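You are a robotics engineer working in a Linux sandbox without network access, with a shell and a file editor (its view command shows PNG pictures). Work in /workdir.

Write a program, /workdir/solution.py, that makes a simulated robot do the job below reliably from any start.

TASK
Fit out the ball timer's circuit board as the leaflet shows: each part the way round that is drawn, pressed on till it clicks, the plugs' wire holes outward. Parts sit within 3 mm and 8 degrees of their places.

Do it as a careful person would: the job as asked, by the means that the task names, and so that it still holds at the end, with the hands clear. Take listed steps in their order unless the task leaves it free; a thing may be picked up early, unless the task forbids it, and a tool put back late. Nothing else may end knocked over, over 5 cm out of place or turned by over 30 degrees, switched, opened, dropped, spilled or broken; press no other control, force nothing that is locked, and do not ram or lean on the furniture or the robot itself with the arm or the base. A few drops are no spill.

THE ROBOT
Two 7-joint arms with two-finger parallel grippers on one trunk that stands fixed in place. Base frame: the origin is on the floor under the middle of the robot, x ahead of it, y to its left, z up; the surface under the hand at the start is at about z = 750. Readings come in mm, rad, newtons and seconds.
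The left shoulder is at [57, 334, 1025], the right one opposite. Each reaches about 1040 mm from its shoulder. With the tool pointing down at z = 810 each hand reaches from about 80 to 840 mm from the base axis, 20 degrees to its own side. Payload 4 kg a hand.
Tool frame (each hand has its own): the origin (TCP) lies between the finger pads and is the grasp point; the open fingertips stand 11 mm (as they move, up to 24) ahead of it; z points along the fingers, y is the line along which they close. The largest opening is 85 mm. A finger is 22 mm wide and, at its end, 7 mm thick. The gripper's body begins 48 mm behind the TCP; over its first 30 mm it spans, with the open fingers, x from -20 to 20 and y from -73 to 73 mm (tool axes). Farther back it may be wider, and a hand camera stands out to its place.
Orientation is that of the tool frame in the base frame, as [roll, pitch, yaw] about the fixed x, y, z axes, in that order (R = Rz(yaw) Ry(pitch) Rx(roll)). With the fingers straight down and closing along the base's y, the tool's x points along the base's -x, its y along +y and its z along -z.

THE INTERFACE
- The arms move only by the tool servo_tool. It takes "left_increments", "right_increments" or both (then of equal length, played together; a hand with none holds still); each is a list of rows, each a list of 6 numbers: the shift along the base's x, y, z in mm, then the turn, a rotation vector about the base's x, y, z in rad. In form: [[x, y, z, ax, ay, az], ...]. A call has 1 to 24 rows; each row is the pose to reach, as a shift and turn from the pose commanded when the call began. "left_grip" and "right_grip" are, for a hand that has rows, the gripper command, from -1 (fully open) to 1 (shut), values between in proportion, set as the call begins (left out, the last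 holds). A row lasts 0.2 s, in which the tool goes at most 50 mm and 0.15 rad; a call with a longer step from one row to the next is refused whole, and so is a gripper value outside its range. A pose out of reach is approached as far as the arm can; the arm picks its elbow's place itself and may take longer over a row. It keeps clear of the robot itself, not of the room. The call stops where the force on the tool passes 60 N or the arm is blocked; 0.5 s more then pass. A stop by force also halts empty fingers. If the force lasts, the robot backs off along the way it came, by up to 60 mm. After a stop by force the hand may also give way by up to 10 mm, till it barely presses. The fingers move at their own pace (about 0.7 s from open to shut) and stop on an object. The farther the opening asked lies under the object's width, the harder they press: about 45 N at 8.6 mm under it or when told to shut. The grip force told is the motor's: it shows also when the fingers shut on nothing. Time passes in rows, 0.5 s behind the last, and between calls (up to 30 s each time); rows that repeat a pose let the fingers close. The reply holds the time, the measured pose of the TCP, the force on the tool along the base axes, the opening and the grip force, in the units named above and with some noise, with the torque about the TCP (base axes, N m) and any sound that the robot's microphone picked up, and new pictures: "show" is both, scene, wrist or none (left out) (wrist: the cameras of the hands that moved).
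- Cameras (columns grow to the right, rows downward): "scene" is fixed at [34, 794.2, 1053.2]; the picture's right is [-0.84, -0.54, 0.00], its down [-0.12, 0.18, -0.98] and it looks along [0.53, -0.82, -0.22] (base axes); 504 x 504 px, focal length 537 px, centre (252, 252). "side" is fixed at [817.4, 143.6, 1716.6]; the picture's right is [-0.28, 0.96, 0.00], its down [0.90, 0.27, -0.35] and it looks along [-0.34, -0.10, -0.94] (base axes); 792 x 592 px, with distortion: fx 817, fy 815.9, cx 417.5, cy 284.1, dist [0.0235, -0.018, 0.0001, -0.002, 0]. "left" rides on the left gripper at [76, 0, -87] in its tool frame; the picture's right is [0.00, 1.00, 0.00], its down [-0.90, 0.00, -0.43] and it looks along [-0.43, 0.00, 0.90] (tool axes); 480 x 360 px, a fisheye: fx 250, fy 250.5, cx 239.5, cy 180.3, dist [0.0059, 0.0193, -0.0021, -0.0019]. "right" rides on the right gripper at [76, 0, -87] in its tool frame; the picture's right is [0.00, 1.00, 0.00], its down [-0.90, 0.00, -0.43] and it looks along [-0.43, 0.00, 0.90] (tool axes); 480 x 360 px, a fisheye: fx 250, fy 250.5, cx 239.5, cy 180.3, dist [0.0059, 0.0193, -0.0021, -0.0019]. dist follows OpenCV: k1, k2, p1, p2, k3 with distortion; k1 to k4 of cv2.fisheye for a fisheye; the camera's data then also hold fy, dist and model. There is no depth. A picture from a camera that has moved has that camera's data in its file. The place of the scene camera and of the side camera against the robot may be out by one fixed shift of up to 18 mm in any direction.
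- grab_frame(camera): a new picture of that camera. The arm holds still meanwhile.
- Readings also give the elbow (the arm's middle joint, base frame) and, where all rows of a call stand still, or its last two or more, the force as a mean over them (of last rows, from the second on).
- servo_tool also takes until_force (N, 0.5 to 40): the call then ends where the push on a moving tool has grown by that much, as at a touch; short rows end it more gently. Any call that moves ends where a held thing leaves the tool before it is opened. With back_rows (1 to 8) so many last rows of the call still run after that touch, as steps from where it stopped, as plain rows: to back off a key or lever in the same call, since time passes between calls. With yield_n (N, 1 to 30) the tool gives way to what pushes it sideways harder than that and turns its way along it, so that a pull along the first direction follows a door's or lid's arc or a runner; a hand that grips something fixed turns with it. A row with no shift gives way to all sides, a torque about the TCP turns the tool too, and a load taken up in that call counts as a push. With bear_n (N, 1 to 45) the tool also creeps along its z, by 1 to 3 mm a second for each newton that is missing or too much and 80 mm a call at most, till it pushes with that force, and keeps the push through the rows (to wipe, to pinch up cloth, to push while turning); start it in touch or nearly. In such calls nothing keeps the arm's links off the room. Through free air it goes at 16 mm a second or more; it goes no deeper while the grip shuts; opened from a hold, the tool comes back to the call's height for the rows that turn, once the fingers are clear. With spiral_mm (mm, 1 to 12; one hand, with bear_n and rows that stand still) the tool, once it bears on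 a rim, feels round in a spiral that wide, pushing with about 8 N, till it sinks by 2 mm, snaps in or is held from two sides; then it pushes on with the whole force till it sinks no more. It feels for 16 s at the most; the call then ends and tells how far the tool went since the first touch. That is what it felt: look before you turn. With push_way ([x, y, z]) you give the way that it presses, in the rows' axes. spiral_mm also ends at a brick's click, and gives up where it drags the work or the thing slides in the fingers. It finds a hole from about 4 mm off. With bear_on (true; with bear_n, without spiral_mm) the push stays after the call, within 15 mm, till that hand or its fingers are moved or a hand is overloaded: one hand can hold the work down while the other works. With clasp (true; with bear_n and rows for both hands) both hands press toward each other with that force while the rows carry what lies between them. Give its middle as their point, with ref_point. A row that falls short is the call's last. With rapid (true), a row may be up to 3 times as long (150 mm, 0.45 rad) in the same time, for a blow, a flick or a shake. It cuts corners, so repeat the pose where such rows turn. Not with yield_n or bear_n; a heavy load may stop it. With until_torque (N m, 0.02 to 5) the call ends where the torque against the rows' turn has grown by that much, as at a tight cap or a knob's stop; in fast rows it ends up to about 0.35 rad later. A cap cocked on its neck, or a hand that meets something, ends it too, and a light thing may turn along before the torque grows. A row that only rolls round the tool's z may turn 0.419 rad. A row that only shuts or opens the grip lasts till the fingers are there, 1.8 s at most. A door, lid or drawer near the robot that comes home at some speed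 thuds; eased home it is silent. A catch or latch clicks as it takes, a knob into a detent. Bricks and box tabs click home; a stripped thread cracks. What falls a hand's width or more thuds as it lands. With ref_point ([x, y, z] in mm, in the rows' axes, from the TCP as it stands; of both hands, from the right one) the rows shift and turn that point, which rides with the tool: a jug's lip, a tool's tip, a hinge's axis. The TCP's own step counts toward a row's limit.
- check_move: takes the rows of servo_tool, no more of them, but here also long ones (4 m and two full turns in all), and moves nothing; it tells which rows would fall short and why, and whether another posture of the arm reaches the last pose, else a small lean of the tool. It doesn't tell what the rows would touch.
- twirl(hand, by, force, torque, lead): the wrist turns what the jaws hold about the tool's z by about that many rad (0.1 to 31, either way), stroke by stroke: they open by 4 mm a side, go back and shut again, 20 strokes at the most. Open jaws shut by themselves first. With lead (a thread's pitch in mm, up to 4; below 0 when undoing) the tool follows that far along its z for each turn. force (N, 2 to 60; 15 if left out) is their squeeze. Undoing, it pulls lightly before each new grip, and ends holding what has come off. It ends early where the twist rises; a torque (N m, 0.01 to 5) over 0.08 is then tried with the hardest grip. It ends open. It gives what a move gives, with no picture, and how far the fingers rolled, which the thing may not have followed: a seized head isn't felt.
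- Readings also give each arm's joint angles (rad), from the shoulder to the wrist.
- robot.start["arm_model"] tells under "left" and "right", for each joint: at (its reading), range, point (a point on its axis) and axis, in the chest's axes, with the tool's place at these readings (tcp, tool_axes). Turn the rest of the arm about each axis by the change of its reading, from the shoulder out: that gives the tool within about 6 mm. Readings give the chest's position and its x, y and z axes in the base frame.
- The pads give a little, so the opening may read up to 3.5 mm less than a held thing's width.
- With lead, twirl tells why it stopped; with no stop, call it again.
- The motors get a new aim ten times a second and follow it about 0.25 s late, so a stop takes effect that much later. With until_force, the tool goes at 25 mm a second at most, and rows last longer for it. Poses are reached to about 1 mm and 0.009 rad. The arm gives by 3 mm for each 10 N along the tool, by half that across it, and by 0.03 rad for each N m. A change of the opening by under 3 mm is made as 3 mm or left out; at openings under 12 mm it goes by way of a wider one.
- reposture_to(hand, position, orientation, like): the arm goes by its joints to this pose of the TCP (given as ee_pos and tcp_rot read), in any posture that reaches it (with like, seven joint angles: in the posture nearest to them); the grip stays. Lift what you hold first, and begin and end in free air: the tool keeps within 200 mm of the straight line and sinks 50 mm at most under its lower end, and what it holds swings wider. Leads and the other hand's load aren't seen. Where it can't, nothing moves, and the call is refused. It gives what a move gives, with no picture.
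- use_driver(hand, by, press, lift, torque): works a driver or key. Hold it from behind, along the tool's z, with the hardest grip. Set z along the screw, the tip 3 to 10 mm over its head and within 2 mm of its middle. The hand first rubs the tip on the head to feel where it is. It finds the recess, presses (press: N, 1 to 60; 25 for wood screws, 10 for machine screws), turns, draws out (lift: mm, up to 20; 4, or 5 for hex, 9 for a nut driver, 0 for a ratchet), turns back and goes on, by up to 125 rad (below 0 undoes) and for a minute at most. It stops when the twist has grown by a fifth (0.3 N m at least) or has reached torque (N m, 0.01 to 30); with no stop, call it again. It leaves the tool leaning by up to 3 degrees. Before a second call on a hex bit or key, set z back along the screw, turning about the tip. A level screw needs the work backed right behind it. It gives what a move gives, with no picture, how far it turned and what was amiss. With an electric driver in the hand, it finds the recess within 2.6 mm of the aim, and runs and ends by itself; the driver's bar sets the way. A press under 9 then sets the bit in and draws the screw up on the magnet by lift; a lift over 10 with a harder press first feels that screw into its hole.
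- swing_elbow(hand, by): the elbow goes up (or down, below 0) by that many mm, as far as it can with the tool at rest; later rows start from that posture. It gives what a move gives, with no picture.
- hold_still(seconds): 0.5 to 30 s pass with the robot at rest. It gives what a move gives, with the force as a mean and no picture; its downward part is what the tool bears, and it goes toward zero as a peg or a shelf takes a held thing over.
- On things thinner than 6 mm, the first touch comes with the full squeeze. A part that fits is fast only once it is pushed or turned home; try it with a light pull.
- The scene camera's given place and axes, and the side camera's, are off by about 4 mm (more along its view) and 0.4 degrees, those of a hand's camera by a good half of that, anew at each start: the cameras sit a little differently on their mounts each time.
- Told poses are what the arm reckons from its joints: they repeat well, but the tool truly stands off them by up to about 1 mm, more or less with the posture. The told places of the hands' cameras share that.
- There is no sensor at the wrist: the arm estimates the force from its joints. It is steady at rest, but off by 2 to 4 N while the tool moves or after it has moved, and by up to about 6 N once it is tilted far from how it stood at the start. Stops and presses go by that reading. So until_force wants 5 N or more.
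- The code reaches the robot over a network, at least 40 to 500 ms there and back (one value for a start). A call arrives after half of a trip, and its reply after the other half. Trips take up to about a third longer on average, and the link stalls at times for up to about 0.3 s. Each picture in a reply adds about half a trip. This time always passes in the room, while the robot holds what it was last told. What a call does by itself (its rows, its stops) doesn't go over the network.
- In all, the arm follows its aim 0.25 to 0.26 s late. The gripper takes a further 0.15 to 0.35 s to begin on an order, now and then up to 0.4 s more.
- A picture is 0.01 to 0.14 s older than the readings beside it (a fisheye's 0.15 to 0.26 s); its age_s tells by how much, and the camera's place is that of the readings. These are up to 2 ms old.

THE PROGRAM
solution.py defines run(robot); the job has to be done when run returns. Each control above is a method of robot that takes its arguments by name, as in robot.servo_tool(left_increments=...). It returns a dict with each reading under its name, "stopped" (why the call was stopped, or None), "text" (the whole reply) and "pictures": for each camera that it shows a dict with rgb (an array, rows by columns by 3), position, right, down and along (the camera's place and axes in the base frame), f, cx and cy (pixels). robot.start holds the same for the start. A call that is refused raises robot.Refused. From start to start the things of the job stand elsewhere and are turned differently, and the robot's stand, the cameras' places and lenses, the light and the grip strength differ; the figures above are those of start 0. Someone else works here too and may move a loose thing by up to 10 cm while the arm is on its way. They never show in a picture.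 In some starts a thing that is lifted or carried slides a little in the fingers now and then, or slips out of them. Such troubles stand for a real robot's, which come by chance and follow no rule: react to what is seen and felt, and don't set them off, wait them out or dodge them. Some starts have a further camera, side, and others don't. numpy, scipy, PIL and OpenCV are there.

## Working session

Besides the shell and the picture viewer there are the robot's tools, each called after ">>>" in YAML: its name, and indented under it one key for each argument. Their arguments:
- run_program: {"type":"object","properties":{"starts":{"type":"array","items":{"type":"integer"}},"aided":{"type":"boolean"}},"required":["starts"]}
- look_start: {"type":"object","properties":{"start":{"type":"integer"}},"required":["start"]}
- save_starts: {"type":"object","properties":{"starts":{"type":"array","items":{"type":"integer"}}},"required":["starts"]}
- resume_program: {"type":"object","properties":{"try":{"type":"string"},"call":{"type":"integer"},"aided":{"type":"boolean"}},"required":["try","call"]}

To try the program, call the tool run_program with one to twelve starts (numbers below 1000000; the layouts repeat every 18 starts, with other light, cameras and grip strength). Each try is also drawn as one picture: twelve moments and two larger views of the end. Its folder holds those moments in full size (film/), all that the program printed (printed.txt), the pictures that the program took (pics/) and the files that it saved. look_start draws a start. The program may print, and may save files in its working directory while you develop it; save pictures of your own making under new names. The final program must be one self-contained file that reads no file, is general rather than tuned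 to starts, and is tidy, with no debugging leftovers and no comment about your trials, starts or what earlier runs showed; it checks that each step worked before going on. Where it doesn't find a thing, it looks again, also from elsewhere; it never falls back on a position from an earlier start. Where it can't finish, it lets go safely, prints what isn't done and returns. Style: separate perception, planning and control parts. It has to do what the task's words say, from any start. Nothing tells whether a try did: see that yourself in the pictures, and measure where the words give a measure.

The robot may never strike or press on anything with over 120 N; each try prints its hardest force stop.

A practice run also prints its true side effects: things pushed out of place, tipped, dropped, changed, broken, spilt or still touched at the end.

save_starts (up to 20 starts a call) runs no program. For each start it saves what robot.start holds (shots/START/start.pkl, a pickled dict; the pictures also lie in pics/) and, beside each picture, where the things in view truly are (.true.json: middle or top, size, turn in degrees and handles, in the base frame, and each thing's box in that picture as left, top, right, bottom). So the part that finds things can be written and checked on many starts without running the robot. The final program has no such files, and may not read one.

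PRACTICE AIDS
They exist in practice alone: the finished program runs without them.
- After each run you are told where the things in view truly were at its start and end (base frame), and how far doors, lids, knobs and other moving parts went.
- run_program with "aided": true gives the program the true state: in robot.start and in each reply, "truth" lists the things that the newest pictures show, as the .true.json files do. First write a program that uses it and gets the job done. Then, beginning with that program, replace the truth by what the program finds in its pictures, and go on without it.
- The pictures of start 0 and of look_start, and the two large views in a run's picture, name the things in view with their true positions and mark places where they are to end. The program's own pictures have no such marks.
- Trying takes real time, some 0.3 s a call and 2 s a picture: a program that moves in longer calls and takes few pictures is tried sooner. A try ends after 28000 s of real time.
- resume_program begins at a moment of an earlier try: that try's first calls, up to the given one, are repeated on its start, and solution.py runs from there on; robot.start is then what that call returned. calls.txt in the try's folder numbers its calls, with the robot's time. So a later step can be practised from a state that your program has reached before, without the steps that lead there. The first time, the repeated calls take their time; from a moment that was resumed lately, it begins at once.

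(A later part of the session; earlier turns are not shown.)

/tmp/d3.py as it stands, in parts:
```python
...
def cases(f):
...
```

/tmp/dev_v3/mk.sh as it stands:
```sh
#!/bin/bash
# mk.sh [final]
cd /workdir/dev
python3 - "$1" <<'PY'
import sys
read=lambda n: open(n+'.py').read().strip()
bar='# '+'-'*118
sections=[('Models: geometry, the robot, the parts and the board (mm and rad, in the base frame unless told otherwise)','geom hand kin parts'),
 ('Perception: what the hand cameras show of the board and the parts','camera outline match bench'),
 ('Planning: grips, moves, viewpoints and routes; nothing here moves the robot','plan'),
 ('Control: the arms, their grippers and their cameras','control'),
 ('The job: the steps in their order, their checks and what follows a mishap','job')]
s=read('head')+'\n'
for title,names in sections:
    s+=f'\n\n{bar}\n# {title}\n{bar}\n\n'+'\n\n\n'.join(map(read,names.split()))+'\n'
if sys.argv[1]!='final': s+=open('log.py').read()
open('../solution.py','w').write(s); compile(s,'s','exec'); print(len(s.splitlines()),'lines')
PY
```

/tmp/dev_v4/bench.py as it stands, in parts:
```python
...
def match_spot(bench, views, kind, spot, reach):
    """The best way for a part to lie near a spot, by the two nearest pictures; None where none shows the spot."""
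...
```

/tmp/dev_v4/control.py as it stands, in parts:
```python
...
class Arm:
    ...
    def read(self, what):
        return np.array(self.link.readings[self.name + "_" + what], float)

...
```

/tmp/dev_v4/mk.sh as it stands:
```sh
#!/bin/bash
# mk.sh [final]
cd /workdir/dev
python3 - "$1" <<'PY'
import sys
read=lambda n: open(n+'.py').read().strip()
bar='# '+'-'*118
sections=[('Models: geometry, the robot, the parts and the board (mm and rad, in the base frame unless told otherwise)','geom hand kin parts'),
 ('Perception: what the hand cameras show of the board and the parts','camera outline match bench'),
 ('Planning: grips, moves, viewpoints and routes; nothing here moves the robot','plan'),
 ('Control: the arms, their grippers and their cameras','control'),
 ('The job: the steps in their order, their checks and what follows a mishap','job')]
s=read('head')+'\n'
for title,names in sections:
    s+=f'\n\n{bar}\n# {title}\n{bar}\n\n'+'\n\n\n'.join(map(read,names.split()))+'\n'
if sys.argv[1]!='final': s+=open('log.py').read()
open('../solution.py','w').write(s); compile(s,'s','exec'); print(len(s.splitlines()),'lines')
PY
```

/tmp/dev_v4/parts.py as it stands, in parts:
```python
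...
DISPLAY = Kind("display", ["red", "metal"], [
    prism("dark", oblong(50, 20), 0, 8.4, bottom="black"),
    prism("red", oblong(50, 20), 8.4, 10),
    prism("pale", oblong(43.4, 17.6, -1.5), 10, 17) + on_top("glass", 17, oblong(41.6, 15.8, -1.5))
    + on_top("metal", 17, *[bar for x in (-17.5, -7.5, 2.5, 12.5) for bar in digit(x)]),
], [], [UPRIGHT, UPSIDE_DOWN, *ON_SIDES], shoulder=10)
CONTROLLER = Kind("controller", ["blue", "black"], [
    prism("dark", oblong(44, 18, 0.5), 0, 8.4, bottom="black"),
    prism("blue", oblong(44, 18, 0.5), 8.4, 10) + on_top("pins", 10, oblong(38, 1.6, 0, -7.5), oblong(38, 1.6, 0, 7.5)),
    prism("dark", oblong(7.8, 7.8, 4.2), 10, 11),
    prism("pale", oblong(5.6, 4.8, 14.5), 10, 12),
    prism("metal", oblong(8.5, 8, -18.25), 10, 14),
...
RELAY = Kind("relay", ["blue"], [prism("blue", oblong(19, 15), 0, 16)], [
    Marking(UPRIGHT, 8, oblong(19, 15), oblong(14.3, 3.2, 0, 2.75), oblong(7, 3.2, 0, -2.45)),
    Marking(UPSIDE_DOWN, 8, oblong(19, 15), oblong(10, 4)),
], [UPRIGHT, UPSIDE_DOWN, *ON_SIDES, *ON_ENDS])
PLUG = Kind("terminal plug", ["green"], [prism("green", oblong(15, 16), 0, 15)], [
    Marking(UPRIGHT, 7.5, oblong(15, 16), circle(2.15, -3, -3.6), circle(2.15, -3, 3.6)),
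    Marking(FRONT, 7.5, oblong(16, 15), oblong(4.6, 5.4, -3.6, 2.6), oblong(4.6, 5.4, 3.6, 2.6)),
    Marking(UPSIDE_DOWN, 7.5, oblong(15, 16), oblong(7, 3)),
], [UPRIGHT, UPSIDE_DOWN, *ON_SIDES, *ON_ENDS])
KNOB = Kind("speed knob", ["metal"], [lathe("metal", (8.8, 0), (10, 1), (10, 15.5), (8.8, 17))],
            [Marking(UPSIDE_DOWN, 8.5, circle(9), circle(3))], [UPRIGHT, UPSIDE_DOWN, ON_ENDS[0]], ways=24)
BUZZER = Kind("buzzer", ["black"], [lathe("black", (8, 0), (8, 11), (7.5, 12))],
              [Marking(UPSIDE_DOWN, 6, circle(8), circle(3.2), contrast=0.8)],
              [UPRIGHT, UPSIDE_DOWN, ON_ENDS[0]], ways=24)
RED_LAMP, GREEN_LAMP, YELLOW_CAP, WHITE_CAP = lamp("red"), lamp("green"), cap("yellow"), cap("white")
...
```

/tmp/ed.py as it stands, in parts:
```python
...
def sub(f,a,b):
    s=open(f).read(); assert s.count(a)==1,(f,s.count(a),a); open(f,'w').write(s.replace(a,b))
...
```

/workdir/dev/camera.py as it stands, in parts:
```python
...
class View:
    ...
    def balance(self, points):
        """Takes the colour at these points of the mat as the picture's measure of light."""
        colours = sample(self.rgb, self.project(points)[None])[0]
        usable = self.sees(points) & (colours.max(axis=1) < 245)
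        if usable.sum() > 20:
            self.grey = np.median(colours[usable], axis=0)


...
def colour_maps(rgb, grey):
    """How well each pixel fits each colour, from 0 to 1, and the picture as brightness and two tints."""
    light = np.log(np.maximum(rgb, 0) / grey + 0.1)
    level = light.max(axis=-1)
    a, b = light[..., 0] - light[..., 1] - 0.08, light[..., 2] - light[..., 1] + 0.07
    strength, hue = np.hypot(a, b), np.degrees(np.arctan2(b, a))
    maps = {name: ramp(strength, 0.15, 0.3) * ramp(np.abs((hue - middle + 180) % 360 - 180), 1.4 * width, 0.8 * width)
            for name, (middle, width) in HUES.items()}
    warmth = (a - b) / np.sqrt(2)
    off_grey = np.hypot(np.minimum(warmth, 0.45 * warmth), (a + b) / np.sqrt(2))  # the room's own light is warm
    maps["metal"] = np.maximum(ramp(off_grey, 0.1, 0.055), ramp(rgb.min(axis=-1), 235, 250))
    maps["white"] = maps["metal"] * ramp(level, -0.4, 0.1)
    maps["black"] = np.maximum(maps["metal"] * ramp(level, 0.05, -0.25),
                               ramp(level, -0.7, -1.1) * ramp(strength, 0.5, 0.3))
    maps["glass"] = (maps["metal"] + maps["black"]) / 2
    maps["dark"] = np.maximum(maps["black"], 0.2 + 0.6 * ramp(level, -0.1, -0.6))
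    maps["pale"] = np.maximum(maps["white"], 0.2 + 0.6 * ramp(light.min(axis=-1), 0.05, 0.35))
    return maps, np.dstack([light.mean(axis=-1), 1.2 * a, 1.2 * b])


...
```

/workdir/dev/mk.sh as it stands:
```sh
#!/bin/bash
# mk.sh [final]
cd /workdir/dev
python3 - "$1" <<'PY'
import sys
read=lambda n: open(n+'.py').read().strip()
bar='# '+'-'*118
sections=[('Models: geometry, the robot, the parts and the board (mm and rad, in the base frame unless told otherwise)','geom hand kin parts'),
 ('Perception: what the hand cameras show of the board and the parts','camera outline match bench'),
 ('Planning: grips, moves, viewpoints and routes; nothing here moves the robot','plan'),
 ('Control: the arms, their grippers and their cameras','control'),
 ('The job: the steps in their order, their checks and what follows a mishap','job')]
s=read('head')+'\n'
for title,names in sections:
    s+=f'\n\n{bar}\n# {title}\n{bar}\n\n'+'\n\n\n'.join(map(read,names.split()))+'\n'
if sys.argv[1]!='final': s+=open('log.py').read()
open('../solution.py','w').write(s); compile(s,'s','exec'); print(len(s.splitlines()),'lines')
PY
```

```bash
cd /workdir; cat > /tmp/d6.py <<'E'
exec(open('/tmp/d3.py').read().split("if __name__")[0])
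PAIRS={WHITE_CAP:[KNOB,DISPLAY],KNOB:[WHITE_CAP,BUZZER,DISPLAY],BUZZER:[KNOB,CONTROLLER],GREEN_LAMP:[PLUG],PLUG:[GREEN_LAMP],RELAY:[CONTROLLER],RED_LAMP:[DISPLAY],YELLOW_CAP:[PLUG,GREEN_LAMP]}
R={}
for f in sys.argv[1:]:
    for k,B,V,kind,t,c,on in cases(f):
        if on or kind not in PAIRS: continue
        a=match_spot(B,V[:2],kind,c,8)
        for o in PAIRS[kind]:
            b=match_spot(B,V[:2],o,c,o.radius if o.radius>20 else 8)
            R.setdefault((kind.name,o.name),[]).append((b.score/a.score,b.share,a.share,f,k))
for g,r in R.items():
    r.sort(reverse=True); print(g,len(r),*[f'{x[0]:.2f} ({x[1]:.2f}/{x[2]:.2f} {x[3][-2:]}#{x[4]})' for x in r[:3]],flush=True)
E
(python3 /tmp/d6.py $(cd runs; ls -d 025_*) > /tmp/a.txt & python3 /tmp/d6.py $(cd runs; ls -d 022_* 024_*) > /tmp/b.txt; wait); cat /tmp/a.txt; echo; cat /tmp/b.txt
```

```text
('relay', 'controller') 17 0.18 (0.06/0.77 71#22) 0.17 (0.08/0.80 62#29) 0.10 (0.03/0.70 56#22)
('red lamp', 'display') 21 0.19 (0.02/0.67 71#29) 0.18 (0.02/0.74 69#35) 0.16 (0.02/0.65 69#38)
('green lamp', 'terminal plug') 18 0.57 (0.30/0.67 56#33) 0.54 (0.29/0.70 71#36) 0.52 (0.30/0.70 63#39)
('speed knob', 'white button cap') 8 0.51 (0.50/0.82 69#52) 0.49 (0.53/0.90 66#40) 0.48 (0.44/0.78 62#53)
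('speed knob', 'buzzer') 8 0.27 (0.23/0.75 59#46) 0.19 (0.16/0.74 71#43) 0.15 (0.13/0.76 56#40)
('speed knob', 'display') 8 0.15 (0.03/0.76 63#46) 0.14 (0.02/0.82 69#52) 0.13 (0.02/0.85 64#40)
('buzzer', 'speed knob') 15 0.56 (0.30/0.64 59#50) 0.56 (0.27/0.54 62#81) 0.54 (0.34/0.79 64#44)
('buzzer', 'controller') 15 0.14 (0.03/0.64 59#50) 0.13 (0.02/0.68 71#47) -0.02 (-0.00/0.57 56#44)
('yellow button cap', 'terminal plug') 12 -0.38 (-0.22/0.81 63#54) -0.41 (-0.27/0.84 66#48) -0.42 (-0.24/0.78 59#54)
('yellow button cap', 'green lamp') 12 -0.10 (-0.09/0.76 62#106) -0.10 (-0.10/0.78 62#117) -0.11 (-0.10/0.81 63#54)
('white button cap', 'speed knob') 10 0.84 (0.50/0.78 62#123) 0.73 (0.41/0.76 59#58) 0.65 (0.38/0.76 63#58)
('white button cap', 'display') 10 2.03 (0.36/0.76 63#58) 0.26 (0.04/0.76 59#58) 0.19 (0.02/0.73 64#52)
('terminal plug', 'green lamp') 18 0.60 (0.41/0.54 66#70) 0.59 (0.59/0.82 71#59) 0.57 (0.53/0.71 59#66)

('speed knob', 'white button cap') 15 0.51 (0.52/0.84 58#86) 0.50 (0.46/0.76 52#40) 0.50 (0.42/0.63 57#91)
('speed knob', 'buzzer') 15 0.07 (0.06/0.77 54#137) 0.05 (0.05/0.79 57#97) -0.07 (-0.07/0.81 54#125)
('speed knob', 'display') 15 0.19 (0.03/0.81 54#125) 0.17 (0.02/0.56 54#130) 0.15 (0.02/0.77 54#137)
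('relay', 'controller') 26 1.14 (0.47/0.75 57#19) 0.22 (0.04/0.31 54#69) 0.21 (0.09/0.82 55#44)
('red lamp', 'display') 25 0.40 (0.09/0.81 47#34) 0.23 (0.04/0.80 54#82) 0.19 (0.02/0.65 43#29)
('green lamp', 'terminal plug') 24 0.53 (0.33/0.80 58#79) 0.52 (0.30/0.77 43#39) 0.49 (0.29/0.81 54#95)
('buzzer', 'speed knob') 11 0.58 (0.33/0.74 58#90) 0.47 (0.27/0.68 57#132) 0.47 (0.29/0.73 52#44)
('buzzer', 'controller') 11 1.74 (0.29/0.56 42#44) 0.34 (0.09/0.64 57#101) 0.17 (0.03/0.64 57#126)
('yellow button cap', 'terminal plug') 15 -0.40 (-0.25/0.81 58#94) -0.41 (-0.27/0.87 57#141) -0.43 (-0.27/0.81 52#48)
('yellow button cap', 'green lamp') 15 -0.09 (-0.07/0.77 58#114) -0.12 (-0.11/0.81 52#48) -0.13 (-0.12/0.77 54#163)
('white button cap', 'speed knob') 11 0.73 (0.47/0.90 58#126) 0.64 (0.39/0.81 47#63) 0.61 (0.32/0.70 52#52)
('white button cap', 'display') 11 0.38 (0.08/0.81 47#63) 0.20 (0.02/0.65 55#107) 0.18 (0.03/0.66 42#52)
('terminal plug', 'green lamp') 24 0.57 (0.59/0.87 58#154) 0.56 (0.48/0.64 57#169) 0.54 (0.55/0.82 42#56)
```

```bash
cd /workdir/dev; python3 - <<'E'
exec(open('/tmp/ed.py').read())
sub('camera.py','''    """How well each pixel fits each colour, from 0 to 1, and the picture as brightness and two tints."""
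''','''    """How well each pixel fits each colour, from 0 to 1, and the picture as brightness and two tints.

    A grey may be tinted farther to the warm side, by lamps and wood, than to the cool side, where the mat lies."""
''')
sub('camera.py','''(a + b) / np.sqrt(2))  # the room's own light is warm''','''(a + b) / np.sqrt(2))''')
sub('camera.py','''"""Takes the colour at these points of the mat as the picture's measure of light."""''','''"""Takes the colour at these points of the mat, where it isn't burnt out, as the picture's measure of light."""''')
E
sed -n 55,95p camera.py; ./mk.sh final; awk 'length>120' ../solution.py; cp ../solution.py final_v2.txt
```

```text
        self.backdrop[:] = 0
        for number, (corners, paint) in enumerate(faces):
            outline = np.round(self.project(corners) * 16).astype(np.int32)
            cv2.fillPoly(self.backdrop, [outline], (PAINTS.index(paint), number % 256), shift=4)

    def balance(self, points):
        """Takes the colour at these points of the mat, where it isn't burnt out, as the picture's measure of light."""
        colours = sample(self.rgb, self.project(points)[None])[0]
        usable = self.sees(points) & (colours.max(axis=1) < 245)
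        if usable.sum() > 20:
            self.grey = np.median(colours[usable], axis=0)


HUES = {"blue": (142, 28), "green": (228, 30), "yellow": (273, 11), "red": (355, 24)}
DARK, LIGHT = ["black", "dark", "glass"], ["white", "pale", "metal", "pins"]
PAINTS = ["none", "any", "pcb", *HUES, *DARK, *LIGHT]
LOOKALIKES = {"black": DARK, "dark": DARK, "white": LIGHT, "pale": LIGHT, "metal": DARK + LIGHT, "glass": DARK + LIGHT}


def colour_maps(rgb, grey):
    """How well each pixel fits each colour, from 0 to 1, and the picture as brightness and two tints.

    A grey may be tinted farther to the warm side, by lamps and wood, than to the cool side, where the mat lies."""
    light = np.log(np.maximum(rgb, 0) / grey + 0.1)
    level = light.max(axis=-1)
    a, b = light[..., 0] - light[..., 1] - 0.08, light[..., 2] - light[..., 1] + 0.07
    strength, hue = np.hypot(a, b), np.degrees(np.arctan2(b, a))
    maps = {name: ramp(strength, 0.15, 0.3) * ramp(np.abs((hue - middle + 180) % 360 - 180), 1.4 * width, 0.8 * width)
            for name, (middle, width) in HUES.items()}
    warmth = (a - b) / np.sqrt(2)
    off_grey = np.hypot(np.minimum(warmth, 0.45 * warmth), (a + b) / np.sqrt(2))
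    maps["metal"] = np.maximum(ramp(off_grey, 0.1, 0.055), ramp(rgb.min(axis=-1), 235, 250))
    maps["white"] = maps["metal"] * ramp(level, -0.4, 0.1)
    maps["black"] = np.maximum(maps["metal"] * ramp(level, 0.05, -0.25),
                               ramp(level, -0.7, -1.1) * ramp(strength, 0.5, 0.3))
    maps["glass"] = (maps["metal"] + maps["black"]) / 2
    maps["dark"] = np.maximum(maps["black"], 0.2 + 0.6 * ramp(level, -0.1, -0.6))
    maps["pale"] = np.maximum(maps["white"], 0.2 + 0.6 * ramp(light.min(axis=-1), 0.05, 0.35))
    return maps, np.dstack([light.mean(axis=-1), 1.2 * a, 1.2 * b])


1806 lines
```

>>> run_program:
  starts: [1012,1017]

```text
start 1012: the program ran to its end; ended at 962 s after 470 calls; force stops 0; side effects: none; picture: runs/033_start1012/film.png
truly, at the start (base frame, mm): display module middle [540.0, 134.0, 765.0], turned 9.0 degrees; controller module middle [523.0, -274.0, 764.0], turned 102.0 degrees; relay middle [661.0, -208.0, 765.0], turned 28.0 degrees; relay middle [551.0, -85.0, 765.0], turned -27.0 degrees; red lamp middle [532.0, 240.0, 763.0], turned 0.0 degrees; green lamp middle [571.0, -299.0, 763.0], turned -31.0 degrees; buzzer middle [647.0, 326.0, 763.0], turned 11.0 degrees; speed knob middle [699.0, 360.0, 758.0], turned 136.0 degrees; yellow button cap middle [752.0, 286.0, 762.0], turned 101.0 degrees; white button cap middle [597.0, 318.0, 762.0], turned 2.0 degrees; terminal plug middle [680.0, -130.0, 764.0], turned -174.0 degrees; terminal plug middle [584.0, -149.0, 764.0], turned 94.0 degrees; grey work board middle [640.0, 10.0, 753.0], turned -90.0 degrees; ctrl key middle [865.0, 490.0, 854.0], slid to -0.0 (shut 0.0, open 2.0); timer circuit board middle [690.0, 10.0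, 770.0], turned -90.0 degrees; fn key middle [877.0, 473.0, 854.0], slid to -0.0 (shut 0.0, open 2.0)
truly, at the end (base frame, mm): display module middle [726.0, 62.0, 786.0], turned -90.0 degrees; controller module middle [688.0, 62.0, 784.0], turned -89.0 degrees; relay middle [726.0, -30.0, 785.0], turned -90.0 degrees; relay middle [690.0, -30.0, 785.0], turned -91.0 degrees; red lamp middle [726.0, 8.0, 787.0], turned -73.0 degrees; green lamp middle [690.0, 8.0, 787.0], turned -168.0 degrees; buzzer middle [653.0, -32.0, 783.0], turned 142.0 degrees; speed knob middle [653.0, 8.0, 786.0], turned 138.0 degrees; yellow button cap middle [653.0, 80.0, 782.0], turned -90.0 degrees; white button cap middle [653.0, 46.0, 782.0], turned -90.0 degrees; terminal plug middle [720.0, -68.0, 784.0], turned -90.0 degrees; terminal plug middle [678.0, -68.0, 784.0], turned -90.0 degrees
truly, parts that move: ctrl key slides from 0 (shut) to 2 (open) mm: -0 at the start, -0 to -0 on the way, -0 at the end; fn key slides from 0 (shut) to 2 (open) mm: -0 at the start, -0 to -0 on the way, -0 at the end; alt key slides from 0 (shut) to 2 (open) mm: -0 at the start, -0 to -0 on the way, -0 at the end; left shift key slides from 0 (shut) to 2 (open) mm: -0 at the start, -0 to -0 on the way, -0 at the end; carrying handle turns from 0 (shut) to 90 (open) degrees: 0 at the start, 0 to 0 on the way, 0 at the end; space key slides from 0 (shut) to 2 (open) mm: -0 at the start, -0 to -0 on the way, -0 at the end; left arrow key slides from 0 (shut) to 2 (open) mm: -0 at the start, -0 to -0 on the way, -0 at the end
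All parts are fitted.

start 1017: the program ran to its end; ended at 1106 s after 544 calls; force stops 0; side effects: none; picture: runs/033_start1017/film.png
truly, at the start (base frame, mm): display module middle [603.0, 152.0, 765.0], turned -14.0 degrees; controller module middle [623.0, 72.0, 764.0], turned 139.0 degrees; relay middle [633.0, -165.0, 765.0], turned 88.0 degrees; relay middle [748.0, -276.0, 765.0], turned 42.0 degrees; red lamp middle [644.0, 9.0, 763.0], turned -50.0 degrees; green lamp middle [633.0, -111.0, 763.0], turned -61.0 degrees; buzzer middle [739.0, 221.0, 763.0], turned -30.0 degrees; speed knob middle [632.0, 246.0, 765.0], turned 3.0 degrees; yellow button cap middle [660.0, 282.0, 762.0], turned -109.0 degrees; white button cap middle [744.0, 133.0, 762.0], turned 28.0 degrees; terminal plug middle [783.0, -227.0, 764.0], turned -154.0 degrees; terminal plug middle [603.0, -12.0, 764.0], turned -179.0 degrees
truly, at the end (base frame, mm): display module middle [776.0, 62.0, 786.0], turned -90.0 degrees; controller module middle [738.0, 62.0, 784.0], turned -90.0 degrees; relay middle [776.0, -30.0, 785.0], turned -90.0 degrees; relay middle [740.0, -30.0, 785.0], turned -90.0 degrees; red lamp middle [776.0, 8.0, 787.0], turned -167.0 degrees; green lamp middle [740.0, 8.0, 787.0], turned -164.0 degrees; buzzer middle [703.0, -32.0, 783.0], turned 46.0 degrees; speed knob middle [703.0, 8.0, 786.0], turned 20.0 degrees; yellow button cap middle [703.0, 80.0, 782.0], turned 0.0 degrees; white button cap middle [703.0, 46.0, 782.0], turned 89.0 degrees; terminal plug middle [770.0, -68.0, 784.0], turned -90.0 degrees; terminal plug middle [728.0, -68.0, 784.0], turned -90.0 degrees
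truly, parts that move: ctrl key slides from 0 (shut) to 2 (open) mm: -0 at the start, -0 to -0 on the way, -0 at the end; fn key slides from 0 (shut) to 2 (open) mm: -0 at the start, -0 to -0 on the way, -0 at the end; alt key slides from 0 (shut) to 2 (open) mm: -0 at the start, -0 to -0 on the way, -0 at the end; left shift key slides from 0 (shut) to 2 (open) mm: -0 at the start, -0 to -0 on the way, -0 at the end; carrying handle turns from 0 (shut) to 90 (open) degrees: 0 at the start, 0 to 0 on the way, 0 at the end; space key slides from 0 (shut) to 2 (open) mm: -0 at the start, -0 to -0 on the way, -0 at the end
All parts are fitted.
```

>>> run_program:
  starts: [1018,1019,1020,1021,1022,1023,1024,1025,1030,1032]

```text
start 1018: the program ran to its end; ended at 946 s after 484 calls; force stops 0; side effects: none; picture: runs/034_start1018/film.png
truly, at the start (base frame, mm): display module middle [639.0, 297.0, 765.0], turned -17.0 degrees; controller module middle [577.0, 22.0, 764.0], turned 36.0 degrees; relay middle [734.0, -150.0, 765.0], turned -91.0 degrees; relay middle [587.0, -203.0, 765.0], turned 100.0 degrees; red lamp middle [626.0, 262.0, 763.0], turned 34.0 degrees; green lamp middle [637.0, 73.0, 763.0], turned -101.0 degrees; buzzer middle [598.0, 112.0, 763.0], turned 120.0 degrees; speed knob middle [609.0, 219.0, 765.0], turned -19.0 degrees; yellow button cap middle [786.0, 144.0, 762.0], turned 155.0 degrees; white button cap middle [715.0, 301.0, 762.0], turned -69.0 degrees; terminal plug middle [733.0, -311.0, 764.0], turned 55.0 degrees; terminal plug middle [566.0, -139.0, 764.0], turned 146.0 degrees; grey work board middle [690.0, 10.0, 753.0], turned -90.0 degrees; timer circuit board middle [740.0, 10.0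, 770.0], turned -90.0 degrees
truly, at the end (base frame, mm): display module middle [776.0, 62.0, 786.0], turned -90.0 degrees; controller module middle [738.0, 62.0, 785.0], turned -89.0 degrees; relay middle [776.0, -30.0, 785.0], turned -90.0 degrees; relay middle [740.0, -30.0, 785.0], turned -90.0 degrees; red lamp middle [776.0, 8.0, 787.0], turned -177.0 degrees; green lamp middle [740.0, 8.0, 787.0], turned 60.0 degrees; buzzer middle [703.0, -32.0, 783.0], turned -97.0 degrees; speed knob middle [703.0, 8.0, 786.0], turned 102.0 degrees; yellow button cap middle [703.0, 80.0, 782.0], turned -179.0 degrees; white button cap middle [703.0, 46.0, 782.0], turned -90.0 degrees; terminal plug middle [770.0, -68.0, 784.0], turned -90.0 degrees; terminal plug middle [728.0, -68.0, 784.0], turned -90.0 degrees
truly, parts that move: ctrl key slides from 0 (shut) to 2 (open) mm: -0 at the start, -0 to -0 on the way, -0 at the end; fn key slides from 0 (shut) to 2 (open) mm: -0 at the start, -0 to -0 on the way, -0 at the end; alt key slides from 0 (shut) to 2 (open) mm: -0 at the start, -0 to -0 on the way, -0 at the end; left shift key slides from 0 (shut) to 2 (open) mm: -0 at the start, -0 to -0 on the way, -0 at the end; carrying handle turns from 0 (shut) to 90 (open) degrees: 0 at the start, 0 to 0 on the way, 0 at the end
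All parts are fitted.

start 1019: the program ran to its end; ended at 1033 s after 493 calls; force stops 0; side effects: none; picture: runs/034_start1019/film.png
truly, at the start (base frame, mm): display module middle [726.0, 312.0, 765.0], turned 116.0 degrees; controller module middle [715.0, -203.0, 764.0], turned 34.0 degrees; relay middle [723.0, -309.0, 765.0], turned 179.0 degrees; relay middle [650.0, -161.0, 765.0], turned -34.0 degrees; red lamp middle [638.0, 73.0, 763.0], turned 64.0 degrees; green lamp middle [619.0, -245.0, 763.0], turned 16.0 degrees; buzzer middle [711.0, 240.0, 763.0], turned 15.0 degrees; speed knob middle [673.0, 249.0, 765.0], turned -132.0 degrees; yellow button cap middle [638.0, 180.0, 762.0], turned 45.0 degrees; white button cap middle [633.0, 316.0, 762.0], turned 21.0 degrees; terminal plug middle [666.0, -306.0, 764.0], turned -17.0 degrees; terminal plug middle [656.0, -207.0, 764.0], turned -136.0 degrees; grey work board middle [740.0, 10.0, 753.0], turned -90.0 degrees; timer circuit board middle [790.0, 10.0, 770.0], turned -90.0 degrees
truly, at the end (base frame, mm): display module middle [826.0, 62.0, 786.0], turned -90.0 degrees; controller module middle [788.0, 63.0, 784.0], turned -89.0 degrees; relay middle [826.0, -30.0, 785.0], turned -91.0 degrees; relay middle [790.0, -30.0, 785.0], turned -90.0 degrees; red lamp middle [826.0, 8.0, 787.0], turned 96.0 degrees; green lamp middle [791.0, 8.0, 788.0], turned -134.0 degrees; buzzer middle [753.0, -32.0, 783.0], turned -30.0 degrees; speed knob middle [753.0, 8.0, 786.0], turned 152.0 degrees; yellow button cap middle [753.0, 80.0, 782.0], turned 180.0 degrees; white button cap middle [753.0, 46.0, 782.0], turned -90.0 degrees; terminal plug middle [778.0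, -68.0, 784.0], turned -89.0 degrees; terminal plug middle [820.0, -68.0, 784.0], turned -90.0 degrees
truly, parts that move: ctrl key slides from 0 (shut) to 2 (open) mm: -0 at the start, -0 to -0 on the way, -0 at the end; fn key slides from 0 (shut) to 2 (open) mm: -0 at the start, -0 to -0 on the way, -0 at the end; alt key slides from 0 (shut) to 2 (open) mm: -0 at the start, -0 to -0 on the way, -0 at the end; left shift key slides from 0 (shut) to 2 (open) mm: -0 at the start, -0 to -0 on the way, -0 at the end; carrying handle turns from 0 (shut) to 90 (open) degrees: 0 at the start, 0 to 0 on the way, 0 at the end
All parts are fitted.

start 1020: the program ran to its end; ended at 1143 s after 514 calls; force stops 0; side effects: none; picture: runs/034_start1020/film.png
truly, at the start (base frame, mm): display module middle [609.0, 225.0, 765.0], turned -2.0 degrees; controller module middle [626.0, -54.0, 764.0], turned 151.0 degrees; relay middle [745.0, -272.0, 765.0], turned -157.0 degrees; relay middle [661.0, -225.0, 765.0], turned -38.0 degrees; red lamp middle [651.0, 349.0, 763.0], turned -62.0 degrees; green lamp middle [574.0, -155.0, 763.0], turned 102.0 degrees; buzzer middle [581.0, 269.0, 763.0], turned -41.0 degrees; speed knob middle [705.0, 380.0, 765.0], turned 70.0 degrees; yellow button cap middle [641.0, 96.0, 762.0], turned 78.0 degrees; white button cap middle [781.0, 280.0, 762.0], turned -58.0 degrees; terminal plug middle [568.0, 65.0, 764.0], turned -54.0 degrees; terminal plug middle [601.0, -295.0, 758.0], turned -161.0 degrees; grey work board middle [690.0, 60.0, 753.0], turned -90.0 degrees; timer circuit board middle [740.0, 60.0, 770.0], turned -90.0 degrees; ball timer leaflet middle [922.0, 30.0, 883.0], turned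 -90.0 degrees
truly, at the end (base frame, mm): display module middle [776.0, 112.0, 786.0], turned -90.0 degrees; controller module middle [738.0, 112.0, 784.0], turned -90.0 degrees; relay middle [740.0, 20.0, 785.0], turned -89.0 degrees; relay middle [776.0, 20.0, 785.0], turned -90.0 degrees; red lamp middle [776.0, 58.0, 787.0], turned 55.0 degrees; green lamp middle [740.0, 58.0, 787.0], turned -97.0 degrees; buzzer middle [703.0, 18.0, 783.0], turned 92.0 degrees; speed knob middle [703.0, 58.0, 786.0], turned -125.0 degrees; yellow button cap middle [703.0, 130.0, 782.0], turned -90.0 degrees; white button cap middle [703.0, 96.0, 782.0], turned 180.0 degrees; terminal plug middle [770.0, -18.0, 784.0], turned -90.0 degrees; terminal plug middle [728.0, -18.0, 784.0], turned -90.0 degrees
truly, parts that move: carrying handle turns from 0 (shut) to 90 (open) degrees: 0 at the start, 0 to 0 on the way, 0 at the end; tab key slides from 0 (shut) to 2 (open) mm: -0 at the start, -0 to -0 on the way, -0 at the end; ctrl key slides from 0 (shut) to 2 (open) mm: -0 at the start, -0 to -0 on the way, -0 at the end; fn key slides from 0 (shut) to 2 (open) mm: -0 at the start, -0 to -0 on the way, -0 at the end; alt key slides from 0 (shut) to 2 (open) mm: -0 at the start, -0 to -0 on the way, -0 at the end; left shift key slides from 0 (shut) to 2 (open) mm: -0 at the start, -0 to -0 on the way, -0 at the end; X key slides from 0 (shut) to 2 (open) mm: -0 at the start, -0 to -0 on the way, -0 at the end; Z key slides from 0 (shut) to 2 (open) mm: -0 at the start, -0 to -0 on the way, -0 at the end
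All parts are fitted.

start 1021: the program ran to its end; ended at 1114 s after 537 calls; force stops 0; side effects: none; picture: runs/034_start1021/film.png
truly, at the start (base frame, mm): display module middle [626.0, 292.0, 765.0], turned -38.0 degrees; controller module middle [708.0, -309.0, 764.0], turned 170.0 degrees; relay middle [657.0, -232.0, 765.0], turned 70.0 degrees; relay middle [472.0, -320.0, 765.0], turned -48.0 degrees; red lamp middle [640.0, -114.0, 763.0], turned -34.0 degrees; green lamp middle [592.0, 198.0, 763.0], turned 126.0 degrees; buzzer middle [511.0, 32.0, 763.0], turned -36.0 degrees; speed knob middle [473.0, 193.0, 765.0], turned -162.0 degrees; yellow button cap middle [480.0, -8.0, 762.0], turned 134.0 degrees; white button cap middle [600.0, 238.0, 762.0], turned 21.0 degrees; terminal plug middle [466.0, -73.0, 764.0], turned -116.0 degrees; terminal plug middle [559.0, -155.0, 764.0], turned 107.0 degrees; grey work board middle [590.0, 10.0, 753.0], turned -90.0 degrees; timer circuit board middle [640.0, 10.0, 770.0], turned -90.0 degrees; ball timer leaflet middle [822.0, -20.0, 883.0], turned -90.0 degrees
truly, at the end (base frame, mm): display module middle [676.0, 62.0, 786.0], turned -90.0 degrees; controller module middle [638.0, 63.0, 784.0], turned -90.0 degrees; relay middle [676.0, -30.0, 785.0], turned -90.0 degrees; relay middle [640.0, -30.0, 785.0], turned -90.0 degrees; red lamp middle [676.0, 8.0, 787.0], turned -5.0 degrees; green lamp middle [640.0, 8.0, 787.0], turned -16.0 degrees; buzzer middle [603.0, -32.0, 783.0], turned -54.0 degrees; speed knob middle [603.0, 8.0, 786.0], turned 91.0 degrees; yellow button cap middle [603.0, 80.0, 782.0], turned -90.0 degrees; white button cap middle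 [603.0, 46.0, 782.0], turned -179.0 degrees; terminal plug middle [628.0, -68.0, 784.0], turned -90.0 degrees; terminal plug middle [670.0, -68.0, 784.0], turned -90.0 degrees
truly, parts that move: ctrl key slides from 0 (shut) to 2 (open) mm: -0 at the start, -0 to -0 on the way, -0 at the end; fn key slides from 0 (shut) to 2 (open) mm: -0 at the start, -0 to -0 on the way, -0 at the end; alt key slides from 0 (shut) to 2 (open) mm: -0 at the start, -0 to -0 on the way, -0 at the end; left shift key slides from 0 (shut) to 2 (open) mm: -0 at the start, -0 to -0 on the way, -0 at the end; carrying handle turns from 0 (shut) to 90 (open) degrees: 0 at the start, 0 to 0 on the way, 0 at the end; X key slides from 0 (shut) to 2 (open) mm: -0 at the start, -0 to -0 on the way, -0 at the end; C key slides from 0 (shut) to 2 (open) mm: -0 at the start, -0 to -0 on the way, -0 at the end; Z key slides from 0 (shut) to 2 (open) mm: -0 at the start, -0 to -0 on the way, -0 at the end
All parts are fitted.

start 1022: the program ran to its end; ended at 928 s after 417 calls; force stops 0; side effects: none; picture: runs/034_start1022/film.png
truly, at the start (base frame, mm): display module middle [574.0, 164.0, 765.0], turned -105.0 degrees; controller module middle [598.0, -328.0, 764.0], turned -7.0 degrees; relay middle [639.0, -166.0, 765.0], turned -121.0 degrees; relay middle [653.0, -328.0, 765.0], turned -30.0 degrees; red lamp middle [648.0, 314.0, 763.0], turned -50.0 degrees; green lamp middle [753.0, -136.0, 763.0], turned 125.0 degrees; buzzer middle [643.0, 365.0, 756.0], turned -29.0 degrees; speed knob middle [566.0, 299.0, 765.0], turned 137.0 degrees; yellow button cap middle [540.0, -31.0, 762.0], turned 102.0 degrees; white button cap middle [522.0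, 211.0, 762.0], turned 23.0 degrees; terminal plug middle [522.0, -278.0, 764.0], turned -75.0 degrees; terminal plug middle [593.0, -141.0, 764.0], turned -120.0 degrees; grey work board middle [640.0, 10.0, 753.0], turned -90.0 degrees; timer circuit board middle [690.0, 10.0, 770.0], turned -90.0 degrees; ball timer leaflet middle [872.0, -20.0, 883.0], turned -90.0 degrees
truly, at the end (base frame, mm): display module middle [726.0, 62.0, 786.0], turned -90.0 degrees; controller module middle [688.0, 63.0, 784.0], turned -90.0 degrees; relay middle [726.0, -30.0, 785.0], turned -91.0 degrees; relay middle [690.0, -30.0, 785.0], turned -90.0 degrees; red lamp middle [726.0, 8.0, 787.0], turned -128.0 degrees; green lamp middle [690.0, 8.0, 787.0], turned -33.0 degrees; buzzer middle [653.0, -32.0, 783.0], turned 28.0 degrees; speed knob middle [653.0, 8.0, 786.0], turned -47.0 degrees; yellow button cap middle [653.0, 80.0, 782.0], turned -90.0 degrees; white button cap middle [653.0, 46.0, 782.0], turned -89.0 degrees; terminal plug middle [678.0, -68.0, 784.0], turned -91.0 degrees; terminal plug middle [720.0, -68.0, 784.0], turned -90.0 degrees
truly, parts that move: fn key slides from 0 (shut) to 2 (open) mm: -0 at the start, -0 to -0 on the way, -0 at the end; alt key slides from 0 (shut) to 2 (open) mm: -0 at the start, -0 to -0 on the way, -0 at the end; space key slides from 0 (shut) to 2 (open) mm: -0 at the start, -0 to -0 on the way, -0 at the end; Z key slides from 0 (shut) to 2 (open) mm: -0 at the start, -0 to -0 on the way, -0 at the end; ctrl key slides from 0 (shut) to 2 (open) mm: -0 at the start, -0 to -0 on the way, -0 at the end; left shift key slides from 0 (shut) to 2 (open) mm: -0 at the start, -0 to -0 on the way, -0 at the end; carrying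 handle turns from 0 (shut) to 90 (open) degrees: 0 at the start, 0 to 0 on the way, 0 at the end; M key slides from 0 (shut) to 2 (open) mm: -0 at the start, -0 to -0 on the way, -0 at the end
All parts are fitted.

start 1023: the program ran to its end; ended at 1051 s after 500 calls; force stops 0; side effects: none; picture: runs/034_start1023/film.png
truly, at the start (base frame, mm): display module middle [545.0, 48.0, 765.0], turned -143.0 degrees; controller module middle [636.0, -319.0, 764.0], turned 45.0 degrees; relay middle [539.0, -344.0, 765.0], turned -168.0 degrees; relay middle [569.0, -12.0, 765.0], turned 139.0 degrees; red lamp middle [762.0, 170.0, 763.0], turned 13.0 degrees; green lamp middle [707.0, 110.0, 763.0], turned -128.0 degrees; buzzer middle [568.0, -116.0, 763.0], turned -53.0 degrees; speed knob middle [560.0, 133.0, 765.0], turned -34.0 degrees; yellow button cap middle [620.0, 314.0, 755.0], turned 101.0 degrees; white button cap middle [583.0, 246.0, 762.0], turned -148.0 degrees; terminal plug middle [542.0, -243.0, 764.0], turned -43.0 degrees; terminal plug middle [718.0, -313.0, 764.0], turned 24.0 degrees; grey work board middle [640.0, -40.0, 753.0], turned -90.0 degrees; timer circuit board middle [690.0, -40.0, 770.0], turned -90.0 degrees; ball timer leaflet middle [872.0, -70.0, 883.0], turned -90.0 degrees
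truly, at the end (base frame, mm): display module middle [726.0, 12.0, 786.0], turned -91.0 degrees; controller module middle [688.0, 12.0, 785.0], turned -89.0 degrees; relay middle [690.0, -80.0, 785.0], turned -90.0 degrees; relay middle [726.0, -80.0, 785.0], turned -90.0 degrees; red lamp middle [726.0, -42.0, 787.0], turned -45.0 degrees; green lamp middle [690.0, -42.0, 787.0], turned -126.0 degrees; buzzer middle [653.0, -82.0, 783.0], turned 124.0 degrees; speed knob middle [653.0, -42.0, 786.0], turned 73.0 degrees; yellow button cap middle [653.0, 30.0, 782.0], turned 0.0 degrees; white button cap middle [653.0, -4.0, 782.0], turned 0.0 degrees; terminal plug middle [678.0, -118.0, 784.0], turned -89.0 degrees; terminal plug middle [720.0, -118.0, 784.0], turned -90.0 degrees
truly, parts that move: ctrl key slides from 0 (shut) to 2 (open) mm: -0 at the start, -0 to -0 on the way, -0 at the end; fn key slides from 0 (shut) to 2 (open) mm: -0 at the start, -0 to -0 on the way, -0 at the end; alt key slides from 0 (shut) to 2 (open) mm: -0 at the start, -0 to -0 on the way, -0 at the end; left shift key slides from 0 (shut) to 2 (open) mm: -0 at the start, -0 to -0 on the way, -0 at the end; carrying handle turns from 0 (shut) to 90 (open) degrees: 0 at the start, 0 to 0 on the way, 0 at the end; space key slides from 0 (shut) to 2 (open) mm: -0 at the start, -0 to -0 on the way, -0 at the end; left arrow key slides from 0 (shut) to 2 (open) mm: -0 at the start, -0 to -0 on the way, -0 at the end; up arrow key slides from 0 (shut) to 2 (open) mm: -0 at the start, -0 to -0 on the way, -0 at the end
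All parts are fitted.

start 1024: the program ran to its end; ended at 2466 s after 803 calls; force stops 0; side effects: none; picture: runs/034_start1024/film.png
truly, at the start (base frame, mm): display module middle [531.0, 129.0, 765.0], turned 96.0 degrees; controller module middle [578.0, 58.0, 764.0], turned -24.0 degrees; relay middle [533.0, -213.0, 765.0], turned 140.0 degrees; relay middle [637.0, -147.0, 765.0], turned 149.0 degrees; red lamp middle [714.0, 306.0, 763.0], turned 67.0 degrees; green lamp middle [594.0, -75.0, 763.0], turned -125.0 degrees; buzzer middle [672.0, 248.0, 763.0], turned -160.0 degrees; speed knob middle [743.0, 265.0, 765.0], turned -169.0 degrees; yellow button cap middle [554.0, 242.0, 762.0], turned -170.0 degrees; white button cap middle [573.0, -22.0, 762.0], turned -155.0 degrees; terminal plug middle [646.0, -72.0, 764.0], turned -1.0 degrees; terminal plug middle [539.0, -180.0, 764.0], turned 92.0 degrees; grey work board middle [640.0, 60.0, 753.0], turned -90.0 degrees; timer circuit board middle [690.0, 60.0, 770.0], turned -90.0 degrees
truly, at the end (base frame, mm): display module middle [726.0, 103.0, 786.0], turned -92.0 degrees; controller module middle [688.0, 105.0, 784.0], turned -92.0 degrees; relay middle [687.0, 13.0, 785.0], turned -92.0 degrees; relay middle [723.0, 11.0, 785.0], turned -92.0 degrees; red lamp middle [724.0, 49.0, 787.0], turned -136.0 degrees; green lamp middle [688.0, 51.0, 787.0], turned -112.0 degrees; buzzer middle [650.0, 12.0, 783.0], turned 167.0 degrees; speed knob middle [651.0, 52.0, 786.0], turned -21.0 degrees; yellow button cap middle [654.0, 124.0, 782.0], turned -92.0 degrees; white button cap middle [653.0, 90.0, 782.0], turned 88.0 degrees; terminal plug middle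 [673.0, -25.0, 784.0], turned -92.0 degrees; terminal plug middle [715.0, -26.0, 784.0], turned -92.0 degrees
truly, parts that move: ctrl key slides from 0 (shut) to 2 (open) mm: -0 at the start, -0 to -0 on the way, -0 at the end; fn key slides from 0 (shut) to 2 (open) mm: -0 at the start, -0 to -0 on the way, -0 at the end; alt key slides from 0 (shut) to 2 (open) mm: -0 at the start, -0 to -0 on the way, -0 at the end; left shift key slides from 0 (shut) to 2 (open) mm: -0 at the start, -0 to -0 on the way, -0 at the end; carrying handle turns from 0 (shut) to 90 (open) degrees: 0 at the start, 0 to 0 on the way, 0 at the end; space key slides from 0 (shut) to 2 (open) mm: -0 at the start, -0 to -0 on the way, -0 at the end
All parts are fitted.

start 1025: the program ran to its end; ended at 909 s after 461 calls; force stops 0; side effects: none; picture: runs/034_start1025/film.png
truly, at the start (base frame, mm): display module middle [649.0, 160.0, 765.0], turned 78.0 degrees; controller module middle [661.0, -321.0, 764.0], turned 60.0 degrees; relay middle [594.0, 32.0, 765.0], turned -133.0 degrees; relay middle [698.0, -228.0, 765.0], turned 176.0 degrees; red lamp middle [639.0, 42.0, 763.0], turned -3.0 degrees; green lamp middle [579.0, -217.0, 763.0], turned 13.0 degrees; buzzer middle [571.0, 239.0, 763.0], turned 52.0 degrees; speed knob middle [647.0, -74.0, 765.0], turned -85.0 degrees; yellow button cap middle [587.0, 187.0, 762.0], turned -19.0 degrees; white button cap middle [723.0, 182.0, 762.0], turned 131.0 degrees; terminal plug middle [756.0, -279.0, 764.0], turned 3.0 degrees; terminal plug middle [747.0, -148.0, 764.0], turned -159.0 degrees; grey work board middle [690.0, 10.0, 753.0], turned -90.0 degrees; timer circuit board middle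 [740.0, 10.0, 770.0], turned -90.0 degrees
truly, at the end (base frame, mm): display module middle [776.0, 62.0, 786.0], turned -90.0 degrees; controller module middle [738.0, 63.0, 784.0], turned -91.0 degrees; relay middle [740.0, -30.0, 785.0], turned -91.0 degrees; relay middle [776.0, -30.0, 785.0], turned -90.0 degrees; red lamp middle [776.0, 8.0, 787.0], turned -137.0 degrees; green lamp middle [740.0, 8.0, 787.0], turned 146.0 degrees; buzzer middle [703.0, -32.0, 783.0], turned -177.0 degrees; speed knob middle [703.0, 8.0, 786.0], turned 16.0 degrees; yellow button cap middle [703.0, 80.0, 782.0], turned 90.0 degrees; white button cap middle [703.0, 46.0, 782.0], turned 90.0 degrees; terminal plug middle [728.0, -68.0, 784.0], turned -90.0 degrees; terminal plug middle [770.0, -68.0, 784.0], turned -90.0 degrees
truly, parts that move: ctrl key slides from 0 (shut) to 2 (open) mm: -0 at the start, -0 to -0 on the way, -0 at the end; fn key slides from 0 (shut) to 2 (open) mm: -0 at the start, -0 to -0 on the way, -0 at the end; alt key slides from 0 (shut) to 2 (open) mm: -0 at the start, -0 to -0 on the way, -0 at the end; left shift key slides from 0 (shut) to 2 (open) mm: -0 at the start, -0 to -0 on the way, -0 at the end; carrying handle turns from 0 (shut) to 90 (open) degrees: 0 at the start, 0 to 0 on the way, 0 at the end
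All parts are fitted.

start 1030: the program ran to its end; ended at 909 s after 440 calls; force stops 0; side effects: none; picture: runs/034_start1030/film.png
truly, at the start (base frame, mm): display module middle [540.0, 134.0, 765.0], turned 9.0 degrees; controller module middle [523.0, -273.0, 764.0], turned 102.0 degrees; relay middle [661.0, -208.0, 765.0], turned 28.0 degrees; relay middle [551.0, -85.0, 765.0], turned -27.0 degrees; red lamp middle [532.0, 240.0, 763.0], turned 0.0 degrees; green lamp middle [571.0, -299.0, 763.0], turned -31.0 degrees; buzzer middle [647.0, 326.0, 763.0], turned 11.0 degrees; speed knob middle [699.0, 360.0, 758.0], turned 136.0 degrees; yellow button cap middle [752.0, 286.0, 762.0], turned 101.0 degrees; white button cap middle [597.0, 318.0, 762.0], turned 3.0 degrees; terminal plug middle [680.0, -130.0, 764.0], turned -174.0 degrees; terminal plug middle [584.0, -149.0, 764.0], turned 94.0 degrees; grey work board middle [640.0, 10.0, 753.0], turned -90.0 degrees; timer circuit board middle [690.0, 10.0, 770.0], turned -90.0 degrees
truly, at the end (base frame, mm): display module middle [726.0, 62.0, 786.0], turned -90.0 degrees; controller module middle [688.0, 63.0, 784.0], turned -90.0 degrees; relay middle [690.0, -30.0, 785.0], turned -90.0 degrees; relay middle [726.0, -30.0, 785.0], turned -91.0 degrees; red lamp middle [726.0, 8.0, 787.0], turned -63.0 degrees; green lamp middle [690.0, 8.0, 787.0], turned 94.0 degrees; buzzer middle [653.0, -32.0, 783.0], turned 114.0 degrees; speed knob middle [653.0, 8.0, 786.0], turned -43.0 degrees; yellow button cap middle [653.0, 80.0, 782.0], turned 180.0 degrees; white button cap middle [653.0, 46.0, 782.0], turned 180.0 degrees; terminal plug middle [720.0,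 -68.0, 784.0], turned -90.0 degrees; terminal plug middle [678.0, -68.0, 784.0], turned -90.0 degrees
truly, parts that move: ctrl key slides from 0 (shut) to 2 (open) mm: -0 at the start, -0 to -0 on the way, -0 at the end; fn key slides from 0 (shut) to 2 (open) mm: -0 at the start, -0 to -0 on the way, -0 at the end; alt key slides from 0 (shut) to 2 (open) mm: -0 at the start, -0 to -0 on the way, -0 at the end; left shift key slides from 0 (shut) to 2 (open) mm: -0 at the start, -0 to -0 on the way, -0 at the end; carrying handle turns from 0 (shut) to 90 (open) degrees: 0 at the start, 0 to 0 on the way, 0 at the end; space key slides from 0 (shut) to 2 (open) mm: -0 at the start, -0 to -0 on the way, -0 at the end; left arrow key slides from 0 (shut) to 2 (open) mm: -0 at the start, -0 to -0 on the way, -0 at the end
All parts are fitted.

start 1032: the program ran to its end; ended at 856 s after 432 calls; force stops 0; side effects: none; picture: runs/034_start1032/film.png
truly, at the start (base frame, mm): display module middle [520.0, 333.0, 765.0], turned -121.0 degrees; controller module middle [550.0, -277.0, 764.0], turned 114.0 degrees; relay middle [630.0, -193.0, 765.0], turned 122.0 degrees; relay middle [552.0, -6.0, 765.0], turned -70.0 degrees; red lamp middle [502.0, 380.0, 763.0], turned 32.0 degrees; green lamp middle [599.0, -295.0, 760.0], turned -99.0 degrees; buzzer middle [611.0, 189.0, 763.0], turned 86.0 degrees; speed knob middle [571.0, 337.0, 765.0], turned -97.0 degrees; yellow button cap middle [619.0, 250.0, 762.0], turned -69.0 degrees; white button cap middle [470.0, 23.0, 762.0], turned -24.0 degrees; terminal plug middle [485.0, -100.0, 764.0], turned 124.0 degrees; terminal plug middle [555.0, 32.0, 764.0], turned 9.0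 degrees; grey work board middle [590.0, 60.0, 753.0], turned -90.0 degrees; timer circuit board middle [640.0, 60.0, 770.0], turned -90.0 degrees; ball timer leaflet middle [822.0, 30.0, 883.0], turned -90.0 degrees; ctrl key middle [815.0, 540.0, 854.0], slid to -0.0 (shut 0.0, open 2.0)
truly, at the end (base frame, mm): display module middle [676.0, 112.0, 786.0], turned -90.0 degrees; controller module middle [638.0, 112.0, 785.0], turned -89.0 degrees; relay middle [640.0, 20.0, 785.0], turned -90.0 degrees; relay middle [676.0, 20.0, 785.0], turned -90.0 degrees; red lamp middle [676.0, 58.0, 787.0], turned -110.0 degrees; green lamp middle [640.0, 58.0, 787.0], turned -117.0 degrees; buzzer middle [603.0, 18.0, 783.0], turned 54.0 degrees; speed knob middle [603.0, 58.0, 786.0], turned 74.0 degrees; yellow button cap middle [603.0, 130.0, 782.0], turned -90.0 degrees; white button cap middle [603.0, 96.0, 782.0], turned 180.0 degrees; terminal plug middle [628.0, -18.0, 784.0], turned -90.0 degrees; terminal plug middle [670.0, -18.0, 784.0], turned -90.0 degrees
truly, parts that move: ctrl key slides from 0 (shut) to 2 (open) mm: -0 at the start, -0 to -0 on the way, -0 at the end; fn key slides from 0 (shut) to 2 (open) mm: -0 at the start, -0 to -0 on the way, -0 at the end; alt key slides from 0 (shut) to 2 (open) mm: -0 at the start, -0 to -0 on the way, -0 at the end; left shift key slides from 0 (shut) to 2 (open) mm: -0 at the start, -0 to -0 on the way, -0 at the end; carrying handle turns from 0 (shut) to 90 (open) degrees: 0 at the start, 0 to 0 on the way, 0 at the end; space key slides from 0 (shut) to 2 (open) mm: -0 at the start, -0 to -0 on the way, -0 at the end
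All parts are fitted.
```

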